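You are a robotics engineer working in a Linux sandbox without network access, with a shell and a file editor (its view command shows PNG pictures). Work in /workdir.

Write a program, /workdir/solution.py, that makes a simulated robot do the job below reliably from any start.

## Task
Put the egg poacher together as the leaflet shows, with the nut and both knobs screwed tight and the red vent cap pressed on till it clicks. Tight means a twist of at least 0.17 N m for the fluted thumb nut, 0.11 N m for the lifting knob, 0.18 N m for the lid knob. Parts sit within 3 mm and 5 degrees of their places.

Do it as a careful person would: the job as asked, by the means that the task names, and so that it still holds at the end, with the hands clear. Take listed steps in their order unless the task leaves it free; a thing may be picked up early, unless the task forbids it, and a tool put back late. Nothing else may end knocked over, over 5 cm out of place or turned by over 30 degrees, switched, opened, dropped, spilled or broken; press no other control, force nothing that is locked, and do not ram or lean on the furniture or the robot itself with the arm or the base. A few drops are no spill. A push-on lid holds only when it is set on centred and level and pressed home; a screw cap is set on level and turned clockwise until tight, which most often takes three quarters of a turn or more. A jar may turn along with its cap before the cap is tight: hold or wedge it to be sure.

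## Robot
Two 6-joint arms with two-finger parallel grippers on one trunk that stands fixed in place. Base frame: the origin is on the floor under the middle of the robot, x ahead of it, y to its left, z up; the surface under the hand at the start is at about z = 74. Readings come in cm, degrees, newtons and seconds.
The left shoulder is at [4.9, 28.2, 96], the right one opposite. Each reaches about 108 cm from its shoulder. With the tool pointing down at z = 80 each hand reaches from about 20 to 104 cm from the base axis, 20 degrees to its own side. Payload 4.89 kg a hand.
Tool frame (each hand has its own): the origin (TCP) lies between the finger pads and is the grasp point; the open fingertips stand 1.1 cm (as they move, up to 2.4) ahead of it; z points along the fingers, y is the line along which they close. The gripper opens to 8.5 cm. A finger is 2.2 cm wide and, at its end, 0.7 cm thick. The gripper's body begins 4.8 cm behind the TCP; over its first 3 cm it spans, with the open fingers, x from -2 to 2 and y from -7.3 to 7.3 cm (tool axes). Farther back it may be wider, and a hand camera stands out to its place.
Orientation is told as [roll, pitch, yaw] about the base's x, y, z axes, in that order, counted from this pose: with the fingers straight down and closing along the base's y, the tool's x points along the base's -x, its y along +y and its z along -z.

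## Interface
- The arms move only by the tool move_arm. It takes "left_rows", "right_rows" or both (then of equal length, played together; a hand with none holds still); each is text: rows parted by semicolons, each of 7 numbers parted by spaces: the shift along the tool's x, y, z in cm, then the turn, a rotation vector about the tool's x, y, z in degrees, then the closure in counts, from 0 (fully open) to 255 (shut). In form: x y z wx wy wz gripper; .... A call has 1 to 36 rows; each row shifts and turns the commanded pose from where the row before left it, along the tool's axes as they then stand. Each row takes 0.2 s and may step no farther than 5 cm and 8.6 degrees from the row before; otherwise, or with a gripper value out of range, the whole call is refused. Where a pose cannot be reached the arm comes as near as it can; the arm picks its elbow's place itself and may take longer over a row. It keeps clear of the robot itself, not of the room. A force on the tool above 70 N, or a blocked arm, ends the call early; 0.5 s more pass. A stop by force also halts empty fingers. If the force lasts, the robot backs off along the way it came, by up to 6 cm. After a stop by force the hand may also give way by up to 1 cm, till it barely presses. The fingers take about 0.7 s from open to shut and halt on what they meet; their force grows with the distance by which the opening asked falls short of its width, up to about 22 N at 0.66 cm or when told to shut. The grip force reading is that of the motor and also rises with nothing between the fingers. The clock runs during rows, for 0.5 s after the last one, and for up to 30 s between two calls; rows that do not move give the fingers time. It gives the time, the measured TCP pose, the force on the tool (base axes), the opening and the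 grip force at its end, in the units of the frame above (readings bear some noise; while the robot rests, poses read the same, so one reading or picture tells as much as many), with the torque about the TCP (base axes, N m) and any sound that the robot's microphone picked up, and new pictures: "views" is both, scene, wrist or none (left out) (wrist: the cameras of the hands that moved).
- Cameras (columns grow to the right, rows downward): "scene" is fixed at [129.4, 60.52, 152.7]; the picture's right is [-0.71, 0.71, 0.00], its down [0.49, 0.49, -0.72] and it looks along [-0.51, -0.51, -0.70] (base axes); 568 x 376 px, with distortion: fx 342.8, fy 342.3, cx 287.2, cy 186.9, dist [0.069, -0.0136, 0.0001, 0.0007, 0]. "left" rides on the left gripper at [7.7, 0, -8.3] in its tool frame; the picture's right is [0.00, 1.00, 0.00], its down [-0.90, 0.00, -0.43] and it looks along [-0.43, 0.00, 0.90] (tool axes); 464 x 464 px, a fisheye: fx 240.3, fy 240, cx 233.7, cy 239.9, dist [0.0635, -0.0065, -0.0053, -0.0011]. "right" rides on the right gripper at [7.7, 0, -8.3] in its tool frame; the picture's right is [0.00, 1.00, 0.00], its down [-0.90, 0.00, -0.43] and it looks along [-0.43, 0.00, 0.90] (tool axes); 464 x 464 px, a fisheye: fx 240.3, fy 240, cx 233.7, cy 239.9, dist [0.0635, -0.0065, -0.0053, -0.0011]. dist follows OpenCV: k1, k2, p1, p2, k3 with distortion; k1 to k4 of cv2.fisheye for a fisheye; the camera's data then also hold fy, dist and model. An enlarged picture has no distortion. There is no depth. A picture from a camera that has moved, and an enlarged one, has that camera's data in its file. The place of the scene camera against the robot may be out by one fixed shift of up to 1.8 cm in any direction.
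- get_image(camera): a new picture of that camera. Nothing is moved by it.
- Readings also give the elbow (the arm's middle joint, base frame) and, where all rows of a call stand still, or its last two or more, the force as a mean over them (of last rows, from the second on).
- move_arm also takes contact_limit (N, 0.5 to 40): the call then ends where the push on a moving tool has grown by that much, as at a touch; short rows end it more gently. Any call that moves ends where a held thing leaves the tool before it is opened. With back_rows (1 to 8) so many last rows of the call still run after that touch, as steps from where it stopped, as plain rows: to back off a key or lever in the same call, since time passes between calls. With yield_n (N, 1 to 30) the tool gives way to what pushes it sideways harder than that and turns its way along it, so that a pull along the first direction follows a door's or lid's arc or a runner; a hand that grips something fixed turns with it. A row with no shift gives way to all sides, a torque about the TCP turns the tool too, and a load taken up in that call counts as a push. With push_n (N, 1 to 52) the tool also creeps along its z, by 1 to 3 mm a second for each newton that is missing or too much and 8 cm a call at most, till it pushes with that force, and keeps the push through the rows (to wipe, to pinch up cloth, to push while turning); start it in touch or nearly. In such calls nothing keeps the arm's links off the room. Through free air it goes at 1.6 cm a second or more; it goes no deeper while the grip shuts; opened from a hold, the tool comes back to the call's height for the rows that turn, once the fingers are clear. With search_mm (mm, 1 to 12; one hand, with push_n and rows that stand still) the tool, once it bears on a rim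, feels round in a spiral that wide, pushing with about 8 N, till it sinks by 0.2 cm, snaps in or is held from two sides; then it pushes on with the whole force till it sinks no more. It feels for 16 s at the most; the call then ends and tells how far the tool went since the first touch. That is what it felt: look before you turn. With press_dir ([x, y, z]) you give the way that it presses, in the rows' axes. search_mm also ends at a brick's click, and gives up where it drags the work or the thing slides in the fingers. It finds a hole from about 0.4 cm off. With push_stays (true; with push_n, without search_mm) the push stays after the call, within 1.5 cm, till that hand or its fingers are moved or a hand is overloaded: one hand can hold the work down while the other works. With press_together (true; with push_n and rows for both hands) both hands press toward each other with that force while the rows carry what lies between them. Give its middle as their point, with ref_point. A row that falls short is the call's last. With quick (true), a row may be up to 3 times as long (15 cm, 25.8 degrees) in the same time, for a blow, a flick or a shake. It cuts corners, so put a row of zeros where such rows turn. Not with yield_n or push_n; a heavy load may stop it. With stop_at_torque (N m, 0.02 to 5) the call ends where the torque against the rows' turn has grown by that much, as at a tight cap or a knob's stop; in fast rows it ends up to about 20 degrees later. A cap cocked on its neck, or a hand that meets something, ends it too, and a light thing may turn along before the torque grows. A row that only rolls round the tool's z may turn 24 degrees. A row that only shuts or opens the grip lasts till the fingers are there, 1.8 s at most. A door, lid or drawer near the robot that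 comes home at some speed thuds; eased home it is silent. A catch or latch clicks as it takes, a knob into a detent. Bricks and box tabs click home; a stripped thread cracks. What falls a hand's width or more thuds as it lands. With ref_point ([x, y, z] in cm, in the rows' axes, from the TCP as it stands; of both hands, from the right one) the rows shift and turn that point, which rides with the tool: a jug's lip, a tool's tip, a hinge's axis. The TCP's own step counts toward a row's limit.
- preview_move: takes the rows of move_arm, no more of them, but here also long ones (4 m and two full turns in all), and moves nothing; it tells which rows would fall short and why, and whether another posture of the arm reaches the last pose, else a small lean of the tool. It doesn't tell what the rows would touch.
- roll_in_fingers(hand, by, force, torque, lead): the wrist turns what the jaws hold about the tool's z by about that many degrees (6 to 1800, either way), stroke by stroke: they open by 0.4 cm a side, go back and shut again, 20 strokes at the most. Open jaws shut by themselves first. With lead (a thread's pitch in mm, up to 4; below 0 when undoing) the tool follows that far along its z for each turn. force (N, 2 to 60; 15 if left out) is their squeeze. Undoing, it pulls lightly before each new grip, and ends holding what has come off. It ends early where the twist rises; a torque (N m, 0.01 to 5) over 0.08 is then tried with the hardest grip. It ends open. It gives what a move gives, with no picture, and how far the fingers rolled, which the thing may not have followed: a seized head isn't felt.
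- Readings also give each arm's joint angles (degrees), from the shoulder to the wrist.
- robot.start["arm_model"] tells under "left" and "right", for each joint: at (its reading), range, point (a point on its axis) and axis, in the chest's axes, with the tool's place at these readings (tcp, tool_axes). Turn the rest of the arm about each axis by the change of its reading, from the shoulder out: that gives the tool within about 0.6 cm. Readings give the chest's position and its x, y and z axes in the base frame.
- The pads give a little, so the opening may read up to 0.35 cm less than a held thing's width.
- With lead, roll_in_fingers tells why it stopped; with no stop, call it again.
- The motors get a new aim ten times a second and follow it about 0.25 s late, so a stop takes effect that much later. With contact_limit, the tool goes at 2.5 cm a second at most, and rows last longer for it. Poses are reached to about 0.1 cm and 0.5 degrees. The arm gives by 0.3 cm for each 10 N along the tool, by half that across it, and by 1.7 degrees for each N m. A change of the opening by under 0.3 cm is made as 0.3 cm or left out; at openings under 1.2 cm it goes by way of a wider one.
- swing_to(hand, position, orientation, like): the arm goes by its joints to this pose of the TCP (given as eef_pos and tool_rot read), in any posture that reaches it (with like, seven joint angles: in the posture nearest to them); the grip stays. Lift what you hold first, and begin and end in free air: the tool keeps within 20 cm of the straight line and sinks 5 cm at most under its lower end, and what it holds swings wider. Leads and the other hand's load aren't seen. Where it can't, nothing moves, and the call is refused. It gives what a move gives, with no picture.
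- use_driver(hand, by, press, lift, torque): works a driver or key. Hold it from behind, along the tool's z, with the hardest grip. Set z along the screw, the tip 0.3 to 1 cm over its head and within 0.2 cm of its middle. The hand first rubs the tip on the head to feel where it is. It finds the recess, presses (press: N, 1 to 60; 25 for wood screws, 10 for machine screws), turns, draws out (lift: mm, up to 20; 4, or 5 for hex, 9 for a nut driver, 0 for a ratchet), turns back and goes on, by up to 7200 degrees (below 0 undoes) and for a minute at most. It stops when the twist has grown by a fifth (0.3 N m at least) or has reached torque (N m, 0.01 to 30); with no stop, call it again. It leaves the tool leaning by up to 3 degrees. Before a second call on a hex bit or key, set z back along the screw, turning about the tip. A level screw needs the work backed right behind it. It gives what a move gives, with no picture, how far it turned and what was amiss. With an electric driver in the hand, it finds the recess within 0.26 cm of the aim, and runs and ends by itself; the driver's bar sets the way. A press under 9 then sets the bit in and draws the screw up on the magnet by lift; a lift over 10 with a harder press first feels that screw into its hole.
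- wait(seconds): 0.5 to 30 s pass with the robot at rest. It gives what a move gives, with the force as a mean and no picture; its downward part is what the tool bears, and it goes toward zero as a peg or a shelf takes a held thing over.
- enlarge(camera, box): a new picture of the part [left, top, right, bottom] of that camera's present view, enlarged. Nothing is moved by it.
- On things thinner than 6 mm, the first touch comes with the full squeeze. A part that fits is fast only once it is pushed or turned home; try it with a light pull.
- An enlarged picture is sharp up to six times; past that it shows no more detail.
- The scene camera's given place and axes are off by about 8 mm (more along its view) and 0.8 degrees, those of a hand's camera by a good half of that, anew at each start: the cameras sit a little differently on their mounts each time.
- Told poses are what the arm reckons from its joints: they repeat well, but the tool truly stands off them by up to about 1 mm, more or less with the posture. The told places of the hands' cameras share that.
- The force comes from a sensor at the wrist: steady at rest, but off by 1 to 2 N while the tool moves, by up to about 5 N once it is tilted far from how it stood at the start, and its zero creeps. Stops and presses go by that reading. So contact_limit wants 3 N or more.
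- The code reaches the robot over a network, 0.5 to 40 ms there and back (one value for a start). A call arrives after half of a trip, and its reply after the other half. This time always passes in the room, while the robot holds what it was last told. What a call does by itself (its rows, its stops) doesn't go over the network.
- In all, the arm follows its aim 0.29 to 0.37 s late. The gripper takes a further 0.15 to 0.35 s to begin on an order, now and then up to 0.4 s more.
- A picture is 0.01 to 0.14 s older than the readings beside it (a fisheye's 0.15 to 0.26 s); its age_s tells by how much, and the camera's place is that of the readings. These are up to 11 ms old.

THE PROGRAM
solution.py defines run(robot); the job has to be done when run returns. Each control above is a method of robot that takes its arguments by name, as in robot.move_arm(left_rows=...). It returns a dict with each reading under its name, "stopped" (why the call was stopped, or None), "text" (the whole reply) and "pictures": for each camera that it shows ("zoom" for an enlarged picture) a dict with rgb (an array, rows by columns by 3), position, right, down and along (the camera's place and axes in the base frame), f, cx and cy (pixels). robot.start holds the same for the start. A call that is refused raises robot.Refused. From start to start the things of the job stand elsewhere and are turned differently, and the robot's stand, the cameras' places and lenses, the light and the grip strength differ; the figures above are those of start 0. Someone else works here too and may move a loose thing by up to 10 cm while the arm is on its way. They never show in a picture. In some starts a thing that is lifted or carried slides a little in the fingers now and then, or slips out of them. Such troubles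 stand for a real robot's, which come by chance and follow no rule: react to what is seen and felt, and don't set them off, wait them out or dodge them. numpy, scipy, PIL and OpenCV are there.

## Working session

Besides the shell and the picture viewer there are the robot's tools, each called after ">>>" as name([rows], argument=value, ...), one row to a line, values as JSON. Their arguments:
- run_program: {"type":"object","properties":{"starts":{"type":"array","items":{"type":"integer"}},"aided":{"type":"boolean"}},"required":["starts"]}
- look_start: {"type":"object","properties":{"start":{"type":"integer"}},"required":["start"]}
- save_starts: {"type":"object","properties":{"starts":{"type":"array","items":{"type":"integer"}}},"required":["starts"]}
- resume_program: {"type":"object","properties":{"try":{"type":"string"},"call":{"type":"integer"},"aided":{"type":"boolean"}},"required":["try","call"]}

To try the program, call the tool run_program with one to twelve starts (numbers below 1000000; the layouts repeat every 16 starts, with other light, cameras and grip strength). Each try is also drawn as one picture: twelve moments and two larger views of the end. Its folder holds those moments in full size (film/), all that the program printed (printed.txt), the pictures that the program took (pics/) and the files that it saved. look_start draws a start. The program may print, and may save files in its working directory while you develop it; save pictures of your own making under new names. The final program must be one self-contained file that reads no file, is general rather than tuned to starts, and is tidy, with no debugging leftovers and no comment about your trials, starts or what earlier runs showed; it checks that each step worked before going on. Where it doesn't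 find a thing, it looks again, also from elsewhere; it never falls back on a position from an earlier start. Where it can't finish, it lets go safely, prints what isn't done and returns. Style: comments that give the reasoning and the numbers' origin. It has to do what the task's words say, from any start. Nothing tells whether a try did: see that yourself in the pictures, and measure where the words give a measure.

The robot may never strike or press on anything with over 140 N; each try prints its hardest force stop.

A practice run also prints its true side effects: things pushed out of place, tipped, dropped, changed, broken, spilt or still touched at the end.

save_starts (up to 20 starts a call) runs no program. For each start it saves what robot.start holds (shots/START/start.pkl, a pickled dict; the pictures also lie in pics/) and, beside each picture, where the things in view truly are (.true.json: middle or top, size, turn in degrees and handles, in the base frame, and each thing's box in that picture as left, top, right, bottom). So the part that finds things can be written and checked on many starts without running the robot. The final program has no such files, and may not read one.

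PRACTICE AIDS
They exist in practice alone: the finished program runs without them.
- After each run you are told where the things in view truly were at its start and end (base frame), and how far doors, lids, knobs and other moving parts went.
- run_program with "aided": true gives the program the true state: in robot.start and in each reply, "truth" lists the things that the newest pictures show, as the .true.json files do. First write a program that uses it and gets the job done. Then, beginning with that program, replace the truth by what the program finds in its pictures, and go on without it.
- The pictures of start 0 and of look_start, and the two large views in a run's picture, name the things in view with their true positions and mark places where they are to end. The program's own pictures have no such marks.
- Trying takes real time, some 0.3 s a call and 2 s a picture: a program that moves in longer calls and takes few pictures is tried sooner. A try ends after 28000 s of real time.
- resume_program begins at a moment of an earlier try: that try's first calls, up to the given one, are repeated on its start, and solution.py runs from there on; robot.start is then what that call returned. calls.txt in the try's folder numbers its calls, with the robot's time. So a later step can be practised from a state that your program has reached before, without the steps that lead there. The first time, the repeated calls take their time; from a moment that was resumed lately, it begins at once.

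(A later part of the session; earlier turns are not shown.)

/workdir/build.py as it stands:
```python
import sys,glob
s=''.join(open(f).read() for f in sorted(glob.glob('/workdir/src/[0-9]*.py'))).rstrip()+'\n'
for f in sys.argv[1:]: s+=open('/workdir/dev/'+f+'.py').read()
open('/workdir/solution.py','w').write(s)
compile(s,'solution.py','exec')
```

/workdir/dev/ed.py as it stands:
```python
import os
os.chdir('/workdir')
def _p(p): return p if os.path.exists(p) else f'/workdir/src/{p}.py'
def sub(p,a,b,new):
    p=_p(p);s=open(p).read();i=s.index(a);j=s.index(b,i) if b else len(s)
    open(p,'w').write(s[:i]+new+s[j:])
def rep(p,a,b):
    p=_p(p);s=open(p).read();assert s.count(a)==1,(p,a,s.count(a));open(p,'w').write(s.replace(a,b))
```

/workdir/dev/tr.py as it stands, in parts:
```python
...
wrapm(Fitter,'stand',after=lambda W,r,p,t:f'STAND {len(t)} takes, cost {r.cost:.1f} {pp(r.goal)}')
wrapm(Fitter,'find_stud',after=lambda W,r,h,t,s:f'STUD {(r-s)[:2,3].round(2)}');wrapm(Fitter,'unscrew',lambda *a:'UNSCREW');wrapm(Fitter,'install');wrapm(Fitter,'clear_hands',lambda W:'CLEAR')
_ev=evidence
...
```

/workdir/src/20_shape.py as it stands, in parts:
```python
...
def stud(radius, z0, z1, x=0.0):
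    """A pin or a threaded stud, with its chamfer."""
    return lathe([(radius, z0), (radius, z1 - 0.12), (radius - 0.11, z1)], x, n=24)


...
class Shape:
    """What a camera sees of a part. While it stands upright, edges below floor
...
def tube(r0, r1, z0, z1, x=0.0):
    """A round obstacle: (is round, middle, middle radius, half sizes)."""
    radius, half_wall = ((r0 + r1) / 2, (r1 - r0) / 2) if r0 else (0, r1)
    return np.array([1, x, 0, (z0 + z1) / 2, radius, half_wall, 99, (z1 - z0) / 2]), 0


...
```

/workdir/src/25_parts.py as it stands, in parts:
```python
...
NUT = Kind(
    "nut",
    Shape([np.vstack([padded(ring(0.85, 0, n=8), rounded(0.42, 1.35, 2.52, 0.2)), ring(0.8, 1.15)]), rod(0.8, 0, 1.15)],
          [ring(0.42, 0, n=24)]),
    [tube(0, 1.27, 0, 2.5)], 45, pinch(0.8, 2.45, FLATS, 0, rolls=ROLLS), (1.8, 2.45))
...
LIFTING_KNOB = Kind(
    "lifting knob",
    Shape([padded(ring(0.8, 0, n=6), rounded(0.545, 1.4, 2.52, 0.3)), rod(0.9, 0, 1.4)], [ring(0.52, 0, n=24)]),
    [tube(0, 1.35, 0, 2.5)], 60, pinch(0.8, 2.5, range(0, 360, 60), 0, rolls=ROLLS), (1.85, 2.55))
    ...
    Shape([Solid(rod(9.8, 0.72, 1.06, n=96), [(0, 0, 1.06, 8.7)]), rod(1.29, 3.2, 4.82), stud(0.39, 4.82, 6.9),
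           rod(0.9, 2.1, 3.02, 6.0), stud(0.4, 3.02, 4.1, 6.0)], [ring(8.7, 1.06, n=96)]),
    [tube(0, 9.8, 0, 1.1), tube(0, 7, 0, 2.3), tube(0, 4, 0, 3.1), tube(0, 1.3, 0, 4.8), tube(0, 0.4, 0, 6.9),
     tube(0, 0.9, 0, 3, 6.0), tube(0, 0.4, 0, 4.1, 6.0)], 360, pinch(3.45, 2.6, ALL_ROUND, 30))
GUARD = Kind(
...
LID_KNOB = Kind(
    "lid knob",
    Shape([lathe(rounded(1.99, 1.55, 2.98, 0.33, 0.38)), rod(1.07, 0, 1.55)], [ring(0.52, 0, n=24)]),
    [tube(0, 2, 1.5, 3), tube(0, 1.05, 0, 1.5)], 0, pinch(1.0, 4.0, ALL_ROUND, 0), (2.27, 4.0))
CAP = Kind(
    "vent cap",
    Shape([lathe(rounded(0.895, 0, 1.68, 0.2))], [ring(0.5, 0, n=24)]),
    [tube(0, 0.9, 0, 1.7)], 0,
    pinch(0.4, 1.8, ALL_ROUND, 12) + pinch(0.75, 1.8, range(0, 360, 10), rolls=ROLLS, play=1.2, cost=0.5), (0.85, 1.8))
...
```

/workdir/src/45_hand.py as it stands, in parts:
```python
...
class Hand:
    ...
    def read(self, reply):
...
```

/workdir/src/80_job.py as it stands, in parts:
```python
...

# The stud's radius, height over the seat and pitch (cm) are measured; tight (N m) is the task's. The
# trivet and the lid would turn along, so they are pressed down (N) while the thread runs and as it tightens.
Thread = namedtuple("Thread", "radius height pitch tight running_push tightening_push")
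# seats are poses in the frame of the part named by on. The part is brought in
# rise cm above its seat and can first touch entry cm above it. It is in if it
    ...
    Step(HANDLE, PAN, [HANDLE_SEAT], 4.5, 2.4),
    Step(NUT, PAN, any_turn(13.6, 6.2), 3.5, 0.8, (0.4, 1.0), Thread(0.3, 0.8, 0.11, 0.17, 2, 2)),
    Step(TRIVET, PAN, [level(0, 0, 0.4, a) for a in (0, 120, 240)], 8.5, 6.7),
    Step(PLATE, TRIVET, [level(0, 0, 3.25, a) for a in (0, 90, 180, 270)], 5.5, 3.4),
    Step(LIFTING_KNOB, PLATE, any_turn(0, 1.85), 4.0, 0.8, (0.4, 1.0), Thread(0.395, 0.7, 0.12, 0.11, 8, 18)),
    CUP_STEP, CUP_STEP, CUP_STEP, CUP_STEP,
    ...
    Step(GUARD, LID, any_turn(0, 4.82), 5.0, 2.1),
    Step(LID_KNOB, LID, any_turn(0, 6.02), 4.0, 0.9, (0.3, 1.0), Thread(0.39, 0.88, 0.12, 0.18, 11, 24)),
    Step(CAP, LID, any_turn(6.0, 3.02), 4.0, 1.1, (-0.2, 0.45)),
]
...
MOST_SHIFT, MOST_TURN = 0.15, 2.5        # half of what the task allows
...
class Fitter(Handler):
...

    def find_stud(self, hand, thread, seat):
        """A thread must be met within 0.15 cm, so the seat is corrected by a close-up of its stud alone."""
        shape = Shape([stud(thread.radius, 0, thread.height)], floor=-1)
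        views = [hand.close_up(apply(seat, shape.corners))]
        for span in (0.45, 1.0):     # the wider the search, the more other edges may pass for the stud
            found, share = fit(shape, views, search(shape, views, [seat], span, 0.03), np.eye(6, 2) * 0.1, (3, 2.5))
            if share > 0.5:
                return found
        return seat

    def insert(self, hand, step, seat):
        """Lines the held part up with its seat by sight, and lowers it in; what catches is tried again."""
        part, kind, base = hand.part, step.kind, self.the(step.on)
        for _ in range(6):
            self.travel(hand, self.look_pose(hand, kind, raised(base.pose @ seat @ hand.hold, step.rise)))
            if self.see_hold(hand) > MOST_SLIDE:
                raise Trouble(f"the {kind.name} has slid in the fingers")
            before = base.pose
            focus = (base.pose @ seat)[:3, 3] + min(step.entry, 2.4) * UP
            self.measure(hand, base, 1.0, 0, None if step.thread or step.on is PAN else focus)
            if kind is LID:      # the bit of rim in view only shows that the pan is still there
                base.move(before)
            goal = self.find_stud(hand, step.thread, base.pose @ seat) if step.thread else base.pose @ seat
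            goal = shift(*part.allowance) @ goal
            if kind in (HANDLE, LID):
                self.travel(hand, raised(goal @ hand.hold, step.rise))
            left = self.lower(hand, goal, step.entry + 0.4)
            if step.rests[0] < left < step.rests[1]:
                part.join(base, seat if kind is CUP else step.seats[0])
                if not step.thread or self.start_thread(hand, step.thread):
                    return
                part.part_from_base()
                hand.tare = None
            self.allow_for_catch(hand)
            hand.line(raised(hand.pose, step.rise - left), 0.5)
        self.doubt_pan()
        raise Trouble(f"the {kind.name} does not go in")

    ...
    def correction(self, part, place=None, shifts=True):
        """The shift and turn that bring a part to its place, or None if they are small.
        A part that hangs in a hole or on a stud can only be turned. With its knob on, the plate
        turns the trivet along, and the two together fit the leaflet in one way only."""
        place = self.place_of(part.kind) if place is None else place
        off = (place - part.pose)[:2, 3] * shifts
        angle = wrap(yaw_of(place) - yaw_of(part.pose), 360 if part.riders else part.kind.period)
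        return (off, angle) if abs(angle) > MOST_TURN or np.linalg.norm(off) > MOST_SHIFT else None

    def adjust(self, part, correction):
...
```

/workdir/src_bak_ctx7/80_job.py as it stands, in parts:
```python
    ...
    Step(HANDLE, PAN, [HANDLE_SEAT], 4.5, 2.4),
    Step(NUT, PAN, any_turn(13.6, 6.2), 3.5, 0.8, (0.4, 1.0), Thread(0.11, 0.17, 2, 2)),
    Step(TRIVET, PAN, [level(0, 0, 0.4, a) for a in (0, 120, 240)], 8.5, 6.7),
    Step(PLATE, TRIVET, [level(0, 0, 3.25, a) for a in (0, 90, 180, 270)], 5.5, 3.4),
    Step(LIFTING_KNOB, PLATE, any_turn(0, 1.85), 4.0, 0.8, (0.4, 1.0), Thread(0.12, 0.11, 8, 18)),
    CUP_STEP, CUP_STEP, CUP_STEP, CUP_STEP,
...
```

```bash
cd /workdir && python3 - <<'E'
exec(open('/workdir/dev/ed.py').read())
rep('25_parts','stud(0.4, 3.02, 4.1, 6.0)','stud(0.4, 3.02, 3.82, 6.0)')
rep('25_parts','tube(0, 0.4, 0, 4.1, 6.0)','tube(0, 0.4, 0, 3.9, 6.0)')
rep('80_job','''# The stud's radius, height over the seat and pitch (cm) are measured; tight (N m) is the task's. The
# trivet and the lid would turn along, so they are pressed down (N) while the thread runs and as it tightens.
Thread = namedtuple("Thread", "radius height pitch tight running_push tightening_push")
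''','''# The measured radius and height (cm) of the stud that a small part goes on.
STUDS = {NUT: (0.3, 0.8), LIFTING_KNOB: (0.395, 0.7), LID_KNOB: (0.39, 0.88), CAP: (0.4, 0.8)}
# The pitch (cm) is measured; tight (N m) is the task's. The trivet and the lid would
# turn along, so they are pressed down (N) while the thread runs and as it tightens.
Thread = namedtuple("Thread", "pitch tight running_push tightening_push")
''')
rep('80_job','Thread(0.3, 0.8, 0.11,','Thread(0.11,')
rep('80_job','Thread(0.395, 0.7, 0.12,','Thread(0.12,')
rep('80_job','Thread(0.39, 0.88, 0.12,','Thread(0.12,')
rep('80_job','4.0, 1.1, (-0.2, 0.45))','4.0, 0.9, (-0.2, 0.45))')
rep('80_job','''    def find_stud(self, hand, thread, seat):
        """A thread must be met within 0.15 cm, so the seat is corrected by a close-up of its stud alone."""
        shape = Shape([stud(thread.radius, 0, thread.height)], floor=-1)
''','''    def find_stud(self, hand, seat, radius, height):
        """A stud must be met within 0.15 cm, so the seat is corrected by a close-up of the stud alone."""
        shape = Shape([stud(radius, 0, height)], floor=-1)
''')
rep('80_job','''goal = self.find_stud(hand, step.thread, base.pose @ seat) if step.thread else base.pose @ seat''','''goal = self.find_stud(hand, base.pose @ seat, *STUDS[kind]) if kind in STUDS else base.pose @ seat''')
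rep('80_job','''        return (off, angle) if abs(angle) > MOST_TURN or np.linalg.norm(off) > MOST_SHIFT else None
''','''        # What rides on the plate or the lid sits up to 6 cm from its middle, and shifts as it turns.
        most_turn = math.degrees(MOST_SHIFT / 6) if part.riders else MOST_TURN
        return (off, angle) if abs(angle) > most_turn or np.linalg.norm(off) > MOST_SHIFT else None
''')
E
sed -i "s/wrapm(Fitter,'find_stud',after=lambda W,r,h,t,s:/wrapm(Fitter,'find_stud',after=lambda W,r,h,s,*a:/" dev/tr.py; grep -n "thread\.radius\|thread\.height" src/*; sed -n 210,284p src/25_parts.py
```

```text
class Part:
    def __init__(self, kind, pose):
        self.kind, self.pose = kind, pose
        self.base = None             # the part that it sits on, once it is in its place
        self.seat = None             # and that place, in the frame of the base
        self.riders = []             # the parts that sit on it
        self.lost = False            # it has to be looked for
        self.fallen = False          # it lies tilted, or on something else than the table
        self.turns = 0               # how far it has run down its thread
        self.fast = False            # it is screwed tight or pressed home
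        self.checked = False         # it has been seen to sit as it should
        self.swept = 0               # how often it has been swept nearer
        self.catches = 0             # how often it has caught on its way in
        self.allowance = np.zeros(2)     # and how far to the side it is therefore aimed
        self.misses = []             # the hands, and their poses, with which a grip on it failed

    @property
    def look(self):
        """What it is fitted with in pictures."""
        if any(rider.kind is NUT and rider.fast for rider in self.riders):
            return HANDLED_PAN
        return FILLED_PLATE if sum(rider.kind is CUP for rider in self.riders) == len(HOLES) else self.kind

    @property
    def loose(self):
        return self.base is None and self.kind not in (PAN, LEAFLET)

    @property
    def astray(self):
        """Nothing is known of where it is."""
        return self.lost and self.loose

    def join(self, base, seat):
        self.base, self.seat = base, seat
        base.riders.append(self)

    def part_from_base(self):
        self.base.riders.remove(self)
        self.base, self.fast, self.checked = None, False, False

    def recount_turn(self, place):
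        """Of the poses in which it looks alike, takes the one that is turned most like place."""
        angle = yaw_of(place) - yaw_of(self.pose)
        periods = turn(z=angle - wrap(angle, self.kind.period))
        self.pose = self.pose @ periods
        for rider in self.riders:
            rider.seat = inv(periods) @ rider.seat

    def move(self, pose):
        for rider in self.riders:
            rider.move(pose @ inv(self.pose) @ rider.pose)
        self.pose = pose

    def covers(self, point):
        """Whether the part stands on this spot of the table."""
        return self.distance(np.array([(*point[:2], self.pose[2, 3] + z) for z in (0.15, 1.0)])).min() < 0.3

    def distance(self, points):
        near = distance_to(self.kind.body, self.pose, points)
        if self.kind is LEAFLET:
            near = np.minimum(near, distance_to([box(-0.6, 0.1, 21, 0, 30)], self.pose @ BOARD, points))
        return near

    @property
    def middle(self):
        return apply(self.pose, self.kind.shape.middle)


# The leaflet's list of parts, the largest first.
COUNTS = {PAN: 1, LID: 1, PLATE: 1, TRIVET: 1, HANDLE: 1, CUP: 4,
          GUARD: 1, LID_KNOB: 1, NUT: 1, LIFTING_KNOB: 1, CAP: 1}
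# Until the table has been seen, the arms keep out of a block as high as the leaflet.
UNSEEN = Kind("unseen", Shape([block(22, 130, -90, 90, 0, 27)]), [box(22, 130, 90, 0, 27)], 0)
```

```bash
cd /workdir && python3 build.py hook st tr
```

```text
(no output)
```

>>> run_program(starts=[152,153,154,155,156,157,158,159,160,161,162,163])

```text
start 152: the program ran to its end; ended at 1209 s after 651 calls; force stops 0; side effects: none; picture: runs/068_start152/film.png
truly, at the start (base frame, cm): poacher pan middle [56.3, 18.0, 77.5], turned 87.0 degrees; pan handle middle [62.9, 57.8, 74.8], turned -4.0 degrees; three-armed trivet middle [39.4, 55.8, 76.9], turned -156.0 degrees; cup plate middle [40.4, -17.1, 74.9], turned -113.0 degrees; poaching cup middle [65.3, 36.8, 76.4], turned 77.0 degrees; poaching cup middle [63.9, 48.0, 76.4], turned 130.0 degrees; poaching cup middle [87.5, 22.9, 76.4], turned 175.0 degrees; poaching cup middle [72.3, 68.9, 76.4], turned 103.0 degrees; poacher lid middle [73.2, -8.7, 77.4], turned -165.0 degrees; finger guard middle [49.4, -1.1, 74.6], turned 88.0 degrees; fluted thumb nut middle [77.4, 41.0, 75.2], turned -164.0 degrees; lifting knob middle [49.4, 36.3, 75.2], turned -72.0 degrees; lid knob middle [61.5, -25.2, 75.5], turned 74.0 degrees; vent cap middle [74.6, 12.3, 74.8], turned 149.0 degrees; leaflet middle [30.9, 20.8, 87.3], turned 90.0 degrees
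truly, at the end (base frame, cm): poacher pan middle [56.3, 18.0, 77.5], turned 86.0 degrees; pan handle middle [57.4, 34.0, 79.4], turned 86.0 degrees; three-armed trivet middle [54.0, 15.3, 77.4], turned 86.0 degrees; cup plate middle [56.0, 15.2, 78.6], turned -94.0 degrees; poaching cup middle [59.5, 11.3, 77.8], turned -49.0 degrees; poaching cup middle [52.2, 11.8, 77.8], turned -139.0 degrees; poaching cup middle [52.6, 19.1, 77.8], turned 132.0 degrees; poaching cup middle [59.9, 18.7, 77.8], turned 41.0 degrees; poacher lid middle [56.1, 15.2, 83.7], turned 86.0 degrees; finger guard middle [56.1, 15.1, 85.8], turned 101.0 degrees; fluted thumb nut middle [57.1, 28.8, 81.4], turned -163.0 degrees; lifting knob middle [56.0, 15.2, 80.8], turned -45.0 degrees; lid knob middle [56.1, 15.2, 87.9], turned 112.0 degrees; vent cap middle [62.1, 14.8, 84.2], turned 159.0 degrees
The egg poacher is put together.

start 153: the program ran to its end; ended at 1730 s after 831 calls; force stops 0; side effects: none; picture: runs/068_start153/film.png
truly, at the start (base frame, cm): poacher pan middle [84.0, 12.8, 77.5], turned 90.0 degrees; pan handle middle [102.1, 22.1, 74.8], turned 60.0 degrees; three-armed trivet middle [58.1, 54.6, 76.9], turned -28.0 degrees; cup plate middle [57.0, -20.8, 74.9], turned -90.0 degrees; poaching cup middle [70.3, 26.2, 76.4], turned 165.0 degrees; poaching cup middle [85.4, 31.1, 76.4], turned -93.0 degrees; poaching cup middle [98.2, 43.9, 76.4], turned 61.0 degrees; poaching cup middle [76.1, 63.3, 76.4], turned 126.0 degrees; poacher lid middle [86.8, -15.7, 77.4], turned -25.0 degrees; finger guard middle [68.8, 3.6, 74.6], turned -117.0 degrees; fluted thumb nut middle [80.3, 41.1, 75.2], turned -125.0 degrees; lifting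 knob middle [97.7, 55.9, 75.2], turned 124.0 degrees; lid knob middle [77.7, -36.7, 75.5], turned -59.0 degrees; vent cap middle [101.1, 7.0, 74.8], turned -66.0 degrees; leaflet middle [54.1, 14.0, 87.3], turned 90.0 degrees
truly, at the end (base frame, cm): poacher pan middle [84.1, 12.7, 77.5], turned 91.0 degrees; pan handle middle [84.1, 28.8, 79.4], turned 89.0 degrees; three-armed trivet middle [85.0, 11.7, 77.4], turned -30.0 degrees; cup plate middle [84.0, 10.0, 78.6], turned -90.0 degrees; poaching cup middle [80.4, 13.6, 77.8], turned 132.0 degrees; poaching cup middle [80.4, 6.4, 77.8], turned -136.0 degrees; poaching cup middle [87.8, 6.3, 77.8], turned -45.0 degrees; poaching cup middle [87.8, 13.7, 77.8], turned 44.0 degrees; poacher lid middle [84.1, 10.0, 83.7], turned 90.0 degrees; finger guard middle [84.1, 10.0, 85.8], turned -116.0 degrees; fluted thumb nut middle [84.0, 23.5, 81.4], turned -103.0 degrees; lifting knob middle [84.0, 10.0, 80.8], turned 123.0 degrees; lid knob middle [84.1, 10.0, 87.9], turned -49.0 degrees; vent cap middle [90.1, 10.1, 84.2], turned -101.0 degrees
Trying again, since the cup is not where it was.
Trying again, since the lid has slid in the fingers.
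The egg poacher is put together.

start 154: the program ran to its end; ended at 1896 s after 872 calls; force stops 0; side effects: none; picture: runs/068_start154/film.png
truly, at the start (base frame, cm): poacher pan middle [75.4, 2.2, 77.5], turned 86.0 degrees; pan handle middle [82.3, 28.0, 74.8], turned 88.0 degrees; three-armed trivet middle [55.5, 49.5, 76.9], turned 25.0 degrees; cup plate middle [57.8, -33.0, 74.9], turned 88.0 degrees; poaching cup middle [61.5, 11.4, 76.4], turned 165.0 degrees; poaching cup middle [101.4, 21.4, 76.4], turned 67.0 degrees; poaching cup middle [47.0, 33.3, 76.4], turned -28.0 degrees; poaching cup middle [62.8, 31.5, 76.4], turned 92.0 degrees; poacher lid middle [88.4, -25.2, 77.4], turned 167.0 degrees; finger guard middle [95.6, 0.1, 74.6], turned -89.0 degrees; fluted thumb nut middle [74.3, 32.6, 75.2], turned 108.0 degrees; lifting knob middle [91.5, 18.6, 75.2], turned 132.0 degrees; lid knob middle [70.8, -34.2, 75.5], turned 93.0 degrees; vent cap middle [74.8, 23.3, 74.8], turned -15.0 degrees; leaflet middle [44.1, 4.0, 87.3], turned 90.0 degrees
truly, at the end (base frame, cm): poacher pan middle [75.4, 2.1, 77.5], turned 86.0 degrees; pan handle middle [76.4, 18.1, 79.4], turned 87.0 degrees; three-armed trivet middle [76.2, 1.0, 77.4], turned -33.0 degrees; cup plate middle [75.2, -0.7, 78.6], turned 86.0 degrees; poaching cup middle [71.8, 3.2, 77.8], turned 132.0 degrees; poaching cup middle [71.3, -4.1, 77.8], turned -138.0 degrees; poaching cup middle [78.6, -4.7, 77.8], turned -49.0 degrees; poaching cup middle [79.2, 2.7, 77.8], turned 41.0 degrees; poacher lid middle [75.3, -0.8, 83.7], turned 87.0 degrees; finger guard middle [75.3, -0.8, 85.8], turned -107.0 degrees; fluted thumb nut middle [76.1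, 12.8, 81.4], turned 138.0 degrees; lifting knob middle [75.1, -0.7, 80.8], turned 179.0 degrees; lid knob middle [75.3, -0.8, 87.9], turned 117.0 degrees; vent cap middle [81.3, -1.1, 84.2], turned -49.0 degrees
Trying again, since the handle has slid in the fingers.
Trying again, since the handle has slid in the fingers.
Trying again, since the handle has slid in the fingers.
Trying again, since the handle has slid in the fingers.
The egg poacher is put together.

start 155: the program ran to its end; ended at 1426 s after 731 calls; force stops 0; side effects: none; picture: runs/068_start155/film.png
truly, at the start (base frame, cm): poacher pan middle [78.6, -6.8, 77.5], turned -5.0 degrees; pan handle middle [79.4, 20.8, 74.8], turned 9.0 degrees; three-armed trivet middle [47.8, 28.3, 76.9], turned 89.0 degrees; cup plate middle [47.7, -39.6, 74.9], turned -14.0 degrees; poaching cup middle [58.1, 2.0, 76.4], turned 171.0 degrees; poaching cup middle [60.1, 13.3, 76.4], turned -179.0 degrees; poaching cup middle [87.1, 12.4, 76.4], turned 173.0 degrees; poaching cup middle [62.3, 41.9, 76.4], turned -96.0 degrees; poacher lid middle [79.5, -34.4, 77.4], turned -18.0 degrees; finger guard middle [60.7, -23.3, 74.6], turned 72.0 degrees; fluted thumb nut middle [71.5, 8.4, 75.2], turned -37.0 degrees; lifting knob middle [66.3, 32.6, 75.2], turned -143.0 degrees; lid knob middle [73.6, -52.8, 75.5], turned -146.0 degrees; vent cap middle [60.1, -15.4, 74.8], turned -73.0 degrees; leaflet middle [40.6, -5.3, 87.3], turned 91.0 degrees
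truly, at the end (base frame, cm): poacher pan middle [78.2, -6.4, 77.5], turned -6.0 degrees; pan handle middle [94.2, -8.2, 79.4], turned -6.0 degrees; three-armed trivet middle [73.6, -7.0, 77.4], turned 114.0 degrees; cup plate middle [75.5, -6.2, 78.6], turned -6.0 degrees; poaching cup middle [79.4, -2.9, 77.8], turned 39.0 degrees; poaching cup middle [78.6, -10.1, 77.8], turned -51.0 degrees; poaching cup middle [72.2, -2.2, 77.8], turned 128.0 degrees; poaching cup middle [71.4, -9.4, 77.8], turned -141.0 degrees; poacher lid middle [75.6, -6.1, 83.7], turned -6.0 degrees; finger guard middle [75.5, -6.0, 85.8], turned 92.0 degrees; fluted thumb nut middle [89.0, -7.6, 81.4], turned -106.0 degrees; lifting knob middle [75.4, -6.2, 80.8], turned -122.0 degrees; lid knob middle [75.6, -6.1, 87.9], turned -109.0 degrees; vent cap middle [74.9, -12.0, 84.2], turned -5.0 degrees; churn paddle middle [55.0, 79.0, 75.5], turned 115.0 degrees
Trying again, since the trivet has slid in the fingers.
Trying again, since the lid has slipped out of the fingers.
The egg poacher is put together.

start 156: the program ran to its end; ended at 1564 s after 742 calls; force stops 0; side effects: none; picture: runs/068_start156/film.png
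truly, at the start (base frame, cm): poacher pan middle [74.0, -2.2, 77.5], turned 90.0 degrees; pan handle middle [89.4, 17.2, 74.8], turned -167.0 degrees; three-armed trivet middle [53.1, 47.3, 76.9], turned -12.0 degrees; cup plate middle [55.9, -47.6, 74.9], turned 62.0 degrees; poaching cup middle [60.7, 9.5, 76.4], turned 150.0 degrees; poaching cup middle [51.9, 29.4, 76.4], turned 105.0 degrees; poaching cup middle [69.3, 33.4, 76.4], turned 171.0 degrees; poaching cup middle [79.0, 47.5, 76.4], turned 42.0 degrees; poacher lid middle [92.4, -28.6, 77.4], turned -173.0 degrees; finger guard middle [70.0, -24.5, 74.6], turned 109.0 degrees; fluted thumb nut middle [71.3, 15.6, 75.2], turned 142.0 degrees; lifting knob middle [89.2, 26.3, 75.2], turned -25.0 degrees; lid knob middle [83.8, -46.2, 75.5], turned -49.0 degrees; vent cap middle [94.8, -9.3, 74.8], turned 104.0 degrees; leaflet middle [44.1, -1.0, 87.3], turned 90.0 degrees
truly, at the end (base frame, cm): poacher pan middle [74.0, -2.1, 77.5], turned 90.0 degrees; pan handle middle [74.2, 13.9, 79.4], turned 89.0 degrees; three-armed trivet middle [74.9, -3.2, 77.4], turned -31.0 degrees; cup plate middle [73.9, -4.9, 78.6], turned 89.0 degrees; poaching cup middle [70.3, -1.2, 77.8], turned 135.0 degrees; poaching cup middle [77.5, -1.3, 77.8], turned 44.0 degrees; poaching cup middle [70.2, -8.6, 77.8], turned -138.0 degrees; poaching cup middle [77.5, -8.7, 77.8], turned -45.0 degrees; poacher lid middle [74.1, -4.9, 83.7], turned 90.0 degrees; finger guard middle [74.1, -5.0, 85.8], turned 127.0 degrees; fluted thumb nut middle [74.1, 8.7, 81.4], turned -84.0 degrees; lifting knob middle [73.9, -4.9, 80.8], turned -1.0 degrees; lid knob middle [74.1, -4.9, 87.9], turned -8.0 degrees; vent cap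 middle [80.1, -4.9, 84.2], turned 103.0 degrees
Trying again, since the trivet has slid in the fingers.
Trying again, since the cup has slid in the fingers.
Trying again, since the lid has slid in the fingers.
Trying again, since the lid is not where it was.
The egg poacher is put together.

start 157: the program ran to its end; ended at 1149 s after 579 calls; force stops 0; side effects: none; picture: runs/068_start157/film.png
truly, at the start (base frame, cm): poacher pan middle [65.0, -1.3, 77.5], turned 86.0 degrees; pan handle middle [95.8, 19.2, 74.8], turned 3.0 degrees; three-armed trivet middle [54.9, 39.7, 76.9], turned 90.0 degrees; cup plate middle [44.0, -38.7, 74.9], turned 83.0 degrees; poaching cup middle [81.9, 7.2, 76.4], turned -112.0 degrees; poaching cup middle [63.3, 20.7, 76.4], turned -8.0 degrees; poaching cup middle [75.3, 20.1, 76.4], turned -150.0 degrees; poaching cup middle [64.0, 53.6, 76.4], turned 15.0 degrees; poacher lid middle [72.5, -29.5, 77.4], turned -30.0 degrees; finger guard middle [58.9, -23.8, 74.6], turned 72.0 degrees; fluted thumb nut middle [81.0, 34.5, 75.2], turned -113.0 degrees; lifting knob middle [73.9, 31.8, 75.2], turned -169.0 degrees; lid knob middle [70.4, -51.1, 75.5], turned -177.0 degrees; vent cap middle [53.9, 16.3, 74.8], turned 44.0 degrees; leaflet middle [40.6, -1.3, 87.3], turned 92.0 degrees
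truly, at the end (base frame, cm): poacher pan middle [65.1, -1.3, 77.5], turned 86.0 degrees; pan handle middle [66.4, 14.7, 79.4], turned 85.0 degrees; three-armed trivet middle [62.8, -4.0, 77.4], turned 85.0 degrees; cup plate middle [64.8, -4.1, 78.6], turned 85.0 degrees; poaching cup middle [60.9, -7.5, 77.8], turned -140.0 degrees; poaching cup middle [68.2, -8.1, 77.8], turned -50.0 degrees; poaching cup middle [61.5, -0.1, 77.8], turned 130.0 degrees; poaching cup middle [68.8, -0.8, 77.8], turned 41.0 degrees; poacher lid middle [65.0, -4.1, 83.7], turned 85.0 degrees; finger guard middle [64.9, -4.1, 85.8], turned 78.0 degrees; fluted thumb nut middle [65.9, 9.4, 81.4], turned 176.0 degrees; lifting knob middle [64.8, -4.1, 80.8], turned -121.0 degrees; lid knob middle [65.0, -4.1, 87.9], turned -146.0 degrees; vent cap middle [70.9, -4.7, 84.2], turned -6.0 degrees
The egg poacher is put together.

start 158: the program ran to its end; ended at 1254 s after 631 calls; force stops 0; side effects: none; picture: runs/068_start158/film.png
truly, at the start (base frame, cm): poacher pan middle [67.2, -4.6, 77.5], turned 91.0 degrees; pan handle middle [85.8, 1.5, 74.8], turned -77.0 degrees; three-armed trivet middle [37.7, 32.1, 76.9], turned 4.0 degrees; cup plate middle [43.9, -44.5, 74.9], turned -146.0 degrees; poaching cup middle [52.0, 6.1, 76.4], turned 169.0 degrees; poaching cup middle [52.3, 32.9, 76.4], turned -105.0 degrees; poaching cup middle [73.3, 17.3, 76.4], turned -88.0 degrees; poaching cup middle [81.1, 45.8, 76.4], turned -70.0 degrees; poacher lid middle [76.6, -38.7, 77.4], turned -168.0 degrees; finger guard middle [50.0, -6.5, 74.6], turned -161.0 degrees; fluted thumb nut middle [60.0, 40.8, 75.2], turned 67.0 degrees; lifting knob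 middle [61.1, 23.5, 75.2], turned 26.0 degrees; lid knob middle [65.3, -57.6, 75.5], turned -107.0 degrees; vent cap middle [56.0, 16.0, 74.8], turned -112.0 degrees; leaflet middle [34.3, -3.3, 87.3], turned 90.0 degrees
truly, at the end (base frame, cm): poacher pan middle [67.3, -4.6, 77.5], turned 91.0 degrees; pan handle middle [66.9, 11.5, 79.4], turned 91.0 degrees; three-armed trivet middle [68.3, -5.6, 77.4], turned -29.0 degrees; cup plate middle [67.3, -7.4, 78.6], turned -89.0 degrees; poaching cup middle [63.6, -3.9, 77.8], turned 135.0 degrees; poaching cup middle [63.8, -11.1, 77.8], turned -134.0 degrees; poaching cup middle [71.1, -11.0, 77.8], turned -44.0 degrees; poaching cup middle [70.8, -3.8, 77.8], turned 46.0 degrees; poacher lid middle [67.3, -7.4, 83.7], turned 92.0 degrees; finger guard middle [67.3, -7.4, 85.8], turned -172.0 degrees; fluted thumb nut middle [67.0, 6.2, 81.4], turned 37.0 degrees; lifting knob middle [67.3, -7.4, 80.8], turned 51.0 degrees; lid knob middle [67.3, -7.4, 87.9], turned -65.0 degrees; vent cap middle [73.3, -7.2, 84.2], turned -155.0 degrees; churn paddle middle [50.0, 79.0, 75.5], turned 115.0 degrees
Trying again, since the plate was not gripped.
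The egg poacher is put together.

start 159: the program ran to its end; ended at 1376 s after 704 calls; force stops 0; side effects: none; picture: runs/068_start159/film.png
truly, at the start (base frame, cm): poacher pan middle [79.0, -2.2, 77.5], turned 90.0 degrees; pan handle middle [97.0, -4.9, 74.8], turned -102.0 degrees; three-armed trivet middle [53.1, 40.7, 76.9], turned -118.0 degrees; cup plate middle [53.3, -35.4, 74.9], turned 2.0 degrees; poaching cup middle [66.9, 7.6, 76.4], turned 164.0 degrees; poaching cup middle [101.5, 14.1, 76.4], turned 81.0 degrees; poaching cup middle [78.8, 29.5, 76.4], turned 118.0 degrees; poaching cup middle [97.5, 26.0, 76.4], turned 115.0 degrees; poacher lid middle [92.7, -29.8, 77.4], turned -170.0 degrees; finger guard middle [71.8, -27.0, 74.6], turned 128.0 degrees; fluted thumb nut middle [99.5, 42.8, 75.2], turned 20.0 degrees; lifting knob middle [72.6, 37.5, 75.2], turned -145.0 degrees; lid knob middle [69.9, -42.3, 75.5], turned -144.0 degrees; vent cap middle [82.8, 21.8, 74.8], turned -8.0 degrees; leaflet middle [50.7, -1.4, 87.3], turned 90.0 degrees
truly, at the end (base frame, cm): poacher pan middle [79.0, -2.2, 77.5], turned 90.0 degrees; pan handle middle [79.0, 13.8, 79.4], turned 89.0 degrees; three-armed trivet middle [79.9, -6.7, 77.4], turned -149.0 degrees; cup plate middle [79.0, -5.0, 78.6], turned 0.0 degrees; poaching cup middle [82.6, -1.3, 77.8], turned 46.0 degrees; poaching cup middle [75.2, -1.3, 77.8], turned 135.0 degrees; poaching cup middle [75.3, -8.7, 77.8], turned -135.0 degrees; poaching cup middle [82.7, -8.7, 77.8], turned -45.0 degrees; poacher lid middle [79.0, -5.1, 83.7], turned 88.0 degrees; finger guard middle [78.9, -5.1, 85.8], turned 141.0 degrees; fluted thumb nut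 middle [79.0, 8.6, 81.4], turned 5.0 degrees; lifting knob middle [78.9, -5.0, 80.8], turned -117.0 degrees; lid knob middle [79.0, -5.1, 87.9], turned -107.0 degrees; vent cap middle [85.0, -5.2, 84.2], turned 169.0 degrees
The egg poacher is put together.

start 160: the program ran to its end; ended at 851 s after 385 calls; force stops 0; side effects: none; picture: runs/068_start160/film.png
truly, at the start (base frame, cm): poacher pan middle [79.6, 0.1, 77.5], turned 95.0 degrees; pan handle middle [99.6, 29.5, 74.8], turned 104.0 degrees; three-armed trivet middle [54.4, 38.7, 76.9], turned -8.0 degrees; cup plate middle [54.9, -39.3, 74.9], turned -82.0 degrees; poaching cup middle [63.6, -4.1, 76.4], turned -2.0 degrees; poaching cup middle [82.0, 24.0, 76.4], turned -59.0 degrees; poaching cup middle [75.7, 37.6, 76.4], turned 1.0 degrees; poaching cup middle [91.2, 49.1, 76.4], turned -158.0 degrees; poacher lid middle [97.4, -27.1, 77.4], turned -101.0 degrees; finger guard middle [68.6, -19.4, 74.6], turned -118.0 degrees; fluted thumb nut middle [73.6, 17.3, 75.2], turned 156.0 degrees; lifting knob middle [100.4, 10.5, 75.2], turned -27.0 degrees; lid knob middle [81.4, -26.5, 75.5], turned -168.0 degrees; vent cap middle [71.9, 24.3, 74.8], turned 58.0 degrees; leaflet middle [49.1, -1.0, 87.3], turned 90.0 degrees
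truly, at the end (base frame, cm): poacher pan middle [88.2, -2.0, 77.5], turned 97.0 degrees; pan handle middle [86.3, 13.9, 79.4], turned 97.0 degrees; three-armed trivet middle [89.3, -2.9, 77.4], turned -23.0 degrees; cup plate middle [88.6, -4.7, 78.6], turned -84.0 degrees; poaching cup middle [63.6, -4.1, 76.4], turned -2.0 degrees; poaching cup middle [75.4, 9.0, 76.4], turned -58.0 degrees; poaching cup middle [75.7, 37.6, 76.4], turned 1.0 degrees; poaching cup middle [91.2, 49.1, 76.4], turned -158.0 degrees; poacher lid middle [97.4, -27.1, 77.4], turned -101.0 degrees; finger guard middle [68.6, -19.4, 74.6], turned -118.0 degrees; fluted thumb nut middle [87.0, 8.7, 81.4], turned 140.0 degrees; lifting knob middle [94.9, 5.2, 75.2], turned -31.0 degrees; lid knob middle [81.4, -26.5, 75.5], turned -168.0 degrees; vent cap middle [71.9, 24.3, 74.8], turned 58.0 degrees
Trying again, since the pan is not where it was.
Trying again, since the handle has slid in the fingers.
Trying again, since no way was found to move the lifting knob.
Trying again, since no way was found to move the lifting knob.
Trying again, since no way was found to move the lifting knob.
Trying again, since no way was found to move the lifting knob.
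Trying again, since no way was found to move the lifting knob.
Trying again, since no way was found to move the lifting knob.
Trying again, since no way was found to move the lifting knob.
Trying again, since no way was found to move the lifting knob.
Trying again, since no way was found to move the lifting knob.
Trying again, since no way was found to move the lifting knob.
Trying again, since no way was found to move the lifting knob.
Trying again, since no way was found to move the lifting knob.
Trying again, since no way was found to move the lifting knob.
Trying again, since no way was found to move the lifting knob.
Stopped, since the lifting knob could not be fitted. Not done: lifting knob, cup, cup, cup, cup, lid, finger guard, lid knob, vent cap

start 161: the program ran to its end; ended at 1392 s after 686 calls; force stops 0; side effects: none; picture: runs/068_start161/film.png
truly, at the start (base frame, cm): poacher pan middle [69.0, 2.8, 77.5], turned 90.0 degrees; pan handle middle [82.5, 28.3, 74.8], turned -26.0 degrees; three-armed trivet middle [40.6, 35.6, 76.9], turned 91.0 degrees; cup plate middle [53.3, -34.4, 74.9], turned -77.0 degrees; poaching cup middle [66.1, 19.5, 76.4], turned -180.0 degrees; poaching cup middle [63.5, 32.4, 76.4], turned -81.0 degrees; poaching cup middle [71.1, 48.9, 76.4], turned -65.0 degrees; poaching cup middle [52.1, 52.3, 76.4], turned 41.0 degrees; poacher lid middle [83.3, -25.4, 77.4], turned -49.0 degrees; finger guard middle [59.7, -16.2, 74.6], turned 89.0 degrees; fluted thumb nut middle [88.3, 13.0, 75.2], turned 138.0 degrees; lifting knob middle [82.5, 40.1, 75.2], turned -172.0 degrees; lid knob middle [71.1, -45.3, 75.5], turned -76.0 degrees; vent cap middle [72.3, 37.1, 74.8], turned 174.0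 degrees; leaflet middle [40.4, 2.5, 87.3], turned 92.0 degrees
truly, at the end (base frame, cm): poacher pan middle [69.0, 2.9, 77.5], turned 89.0 degrees; pan handle middle [69.2, 19.0, 79.4], turned 89.0 degrees; three-armed trivet middle [66.9, 0.2, 77.4], turned 89.0 degrees; cup plate middle [69.0, 0.2, 78.6], turned -91.0 degrees; poaching cup middle [65.4, 4.0, 77.8], turned 135.0 degrees; poaching cup middle [65.3, -3.4, 77.8], turned -136.0 degrees; poaching cup middle [72.7, 3.7, 77.8], turned 45.0 degrees; poaching cup middle [72.5, -3.5, 77.8], turned -46.0 degrees; poacher lid middle [68.9, 0.1, 83.7], turned 90.0 degrees; finger guard middle [68.9, 0.1, 85.8], turned 104.0 degrees; fluted thumb nut middle [69.1, 13.7, 81.4], turned 140.0 degrees; lifting knob middle [68.9, 0.2, 80.8], turned -174.0 degrees; lid knob middle [68.9, 0.1, 87.9], turned -37.0 degrees; vent cap middle [74.9, 0.0, 84.2], turned 172.0 degrees
Trying again, since the trivet is not where it was.
Trying again, since the plate has slipped out of the fingers.
The egg poacher is put together.

start 162: the program ran to its end; ended at 1906 s after 922 calls; force stops 0; side effects: none; picture: runs/068_start162/film.png
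truly, at the start (base frame, cm): poacher pan middle [84.0, -7.2, 77.5], turned 90.0 degrees; pan handle middle [93.3, 18.4, 74.8], turned 81.0 degrees; three-armed trivet middle [59.8, 34.4, 76.9], turned 36.0 degrees; cup plate middle [59.8, -49.6, 74.9], turned 2.0 degrees; poaching cup middle [71.8, 3.7, 76.4], turned 169.0 degrees; poaching cup middle [107.1, 12.6, 76.4], turned 153.0 degrees; poaching cup middle [80.5, 23.6, 76.4], turned -163.0 degrees; poaching cup middle [85.8, 45.6, 76.4], turned 56.0 degrees; poacher lid middle [94.7, -38.0, 77.4], turned -104.0 degrees; finger guard middle [71.8, -30.0, 74.6], turned 153.0 degrees; fluted thumb nut middle [79.7, 12.6, 75.2], turned -29.0 degrees; lifting knob middle [68.6, 15.5, 75.2], turned -127.0 degrees; lid knob middle [78.4, -42.4, 75.5], turned 12.0 degrees; vent cap middle [97.0, -7.1, 74.8], turned 41.0 degrees; leaflet middle [54.8, -3.1, 87.3], turned 91.0 degrees
truly, at the end (base frame, cm): poacher pan middle [84.0, -7.1, 77.5], turned 89.0 degrees; pan handle middle [84.1, 8.9, 79.4], turned 90.0 degrees; three-armed trivet middle [85.0, -8.3, 77.4], turned -29.0 degrees; cup plate middle [84.0, -10.0, 78.6], turned 0.0 degrees; poaching cup middle [80.3, -13.7, 77.8], turned -135.0 degrees; poaching cup middle [113.5, 17.8, 76.4], turned 150.0 degrees; poaching cup middle [80.4, -6.3, 77.8], turned 136.0 degrees; poaching cup middle [87.6, -6.4, 77.8], turned 45.0 degrees; poacher lid middle [84.0, -9.9, 83.7], turned 90.0 degrees; finger guard middle [84.1, -9.9, 85.8], turned 168.0 degrees; fluted thumb nut middle [84.1, 3.6, 81.4], turned -39.0 degrees; lifting knob middle [84.0, -10.0, 80.8], turned -146.0 degrees; lid knob middle [84.0, -9.9, 87.9], turned 36.0 degrees; vent cap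 middle [90.0, -9.9, 84.2], turned -39.0 degrees
Trying again, since the cup is not where it was.
Trying again, since the cup was not found again.
Trying again, since the cup was not found again.
Trying again, since the cup was not found again.
Trying again, since the vent cap is not where it was.
The egg poacher is put together.

start 163: the program ran to its end; ended at 1490 s after 728 calls; force stops 0; side effects: none; picture: runs/068_start163/film.png
truly, at the start (base frame, cm): poacher pan middle [74.0, -2.2, 77.5], turned 90.0 degrees; pan handle middle [74.6, 22.2, 74.8], turned -96.0 degrees; three-armed trivet middle [49.5, 37.1, 76.9], turned 50.0 degrees; cup plate middle [48.9, -39.0, 74.9], turned 92.0 degrees; poaching cup middle [61.2, 9.0, 76.4], turned 149.0 degrees; poaching cup middle [82.0, 23.2, 76.4], turned -179.0 degrees; poaching cup middle [99.5, 22.3, 76.4], turned -179.0 degrees; poaching cup middle [62.8, 20.3, 76.4], turned -166.0 degrees; poacher lid middle [85.1, -31.3, 77.4], turned -9.0 degrees; finger guard middle [66.3, -23.8, 74.6], turned 58.0 degrees; fluted thumb nut middle [81.4, 16.1, 75.2], turned -133.0 degrees; lifting knob middle [87.3, 7.2, 75.2], turned 140.0 degrees; lid knob middle [80.6, -49.0, 75.5], turned 111.0 degrees; vent cap middle [91.7, 8.3, 74.8], turned -4.0 degrees; churn paddle middle [60.0, 84.0, 75.5], turned 115.0 degrees
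truly, at the end (base frame, cm): poacher pan middle [74.0, -2.2, 77.5], turned 90.0 degrees; pan handle middle [74.2, 13.9, 79.4], turned 89.0 degrees; three-armed trivet middle [75.1, -3.3, 77.4], turned -30.0 degrees; cup plate middle [74.1, -5.0, 78.6], turned 89.0 degrees; poaching cup middle [77.9, -1.3, 77.8], turned 45.0 degrees; poaching cup middle [70.4, -1.3, 77.8], turned 135.0 degrees; poaching cup middle [70.4, -8.7, 77.8], turned -136.0 degrees; poaching cup middle [77.8, -8.7, 77.8], turned -46.0 degrees; poacher lid middle [74.0, -5.0, 83.7], turned 90.0 degrees; finger guard middle [74.0, -5.0, 85.8], turned 73.0 degrees; fluted thumb nut middle [74.1, 8.6, 81.4], turned -84.0 degrees; lifting knob middle [74.1, -5.0, 80.8], turned -178.0 degrees; lid knob middle [74.0, -5.0, 87.9], turned 150.0 degrees; vent cap middle [80.0, -5.0, 84.2], turned -5.0 degrees
Trying again, since the trivet has slid in the fingers.
Trying again, since the trivet has slid in the fingers.
Trying again, since the cup has slipped out of the fingers.
The egg poacher is put together.
```

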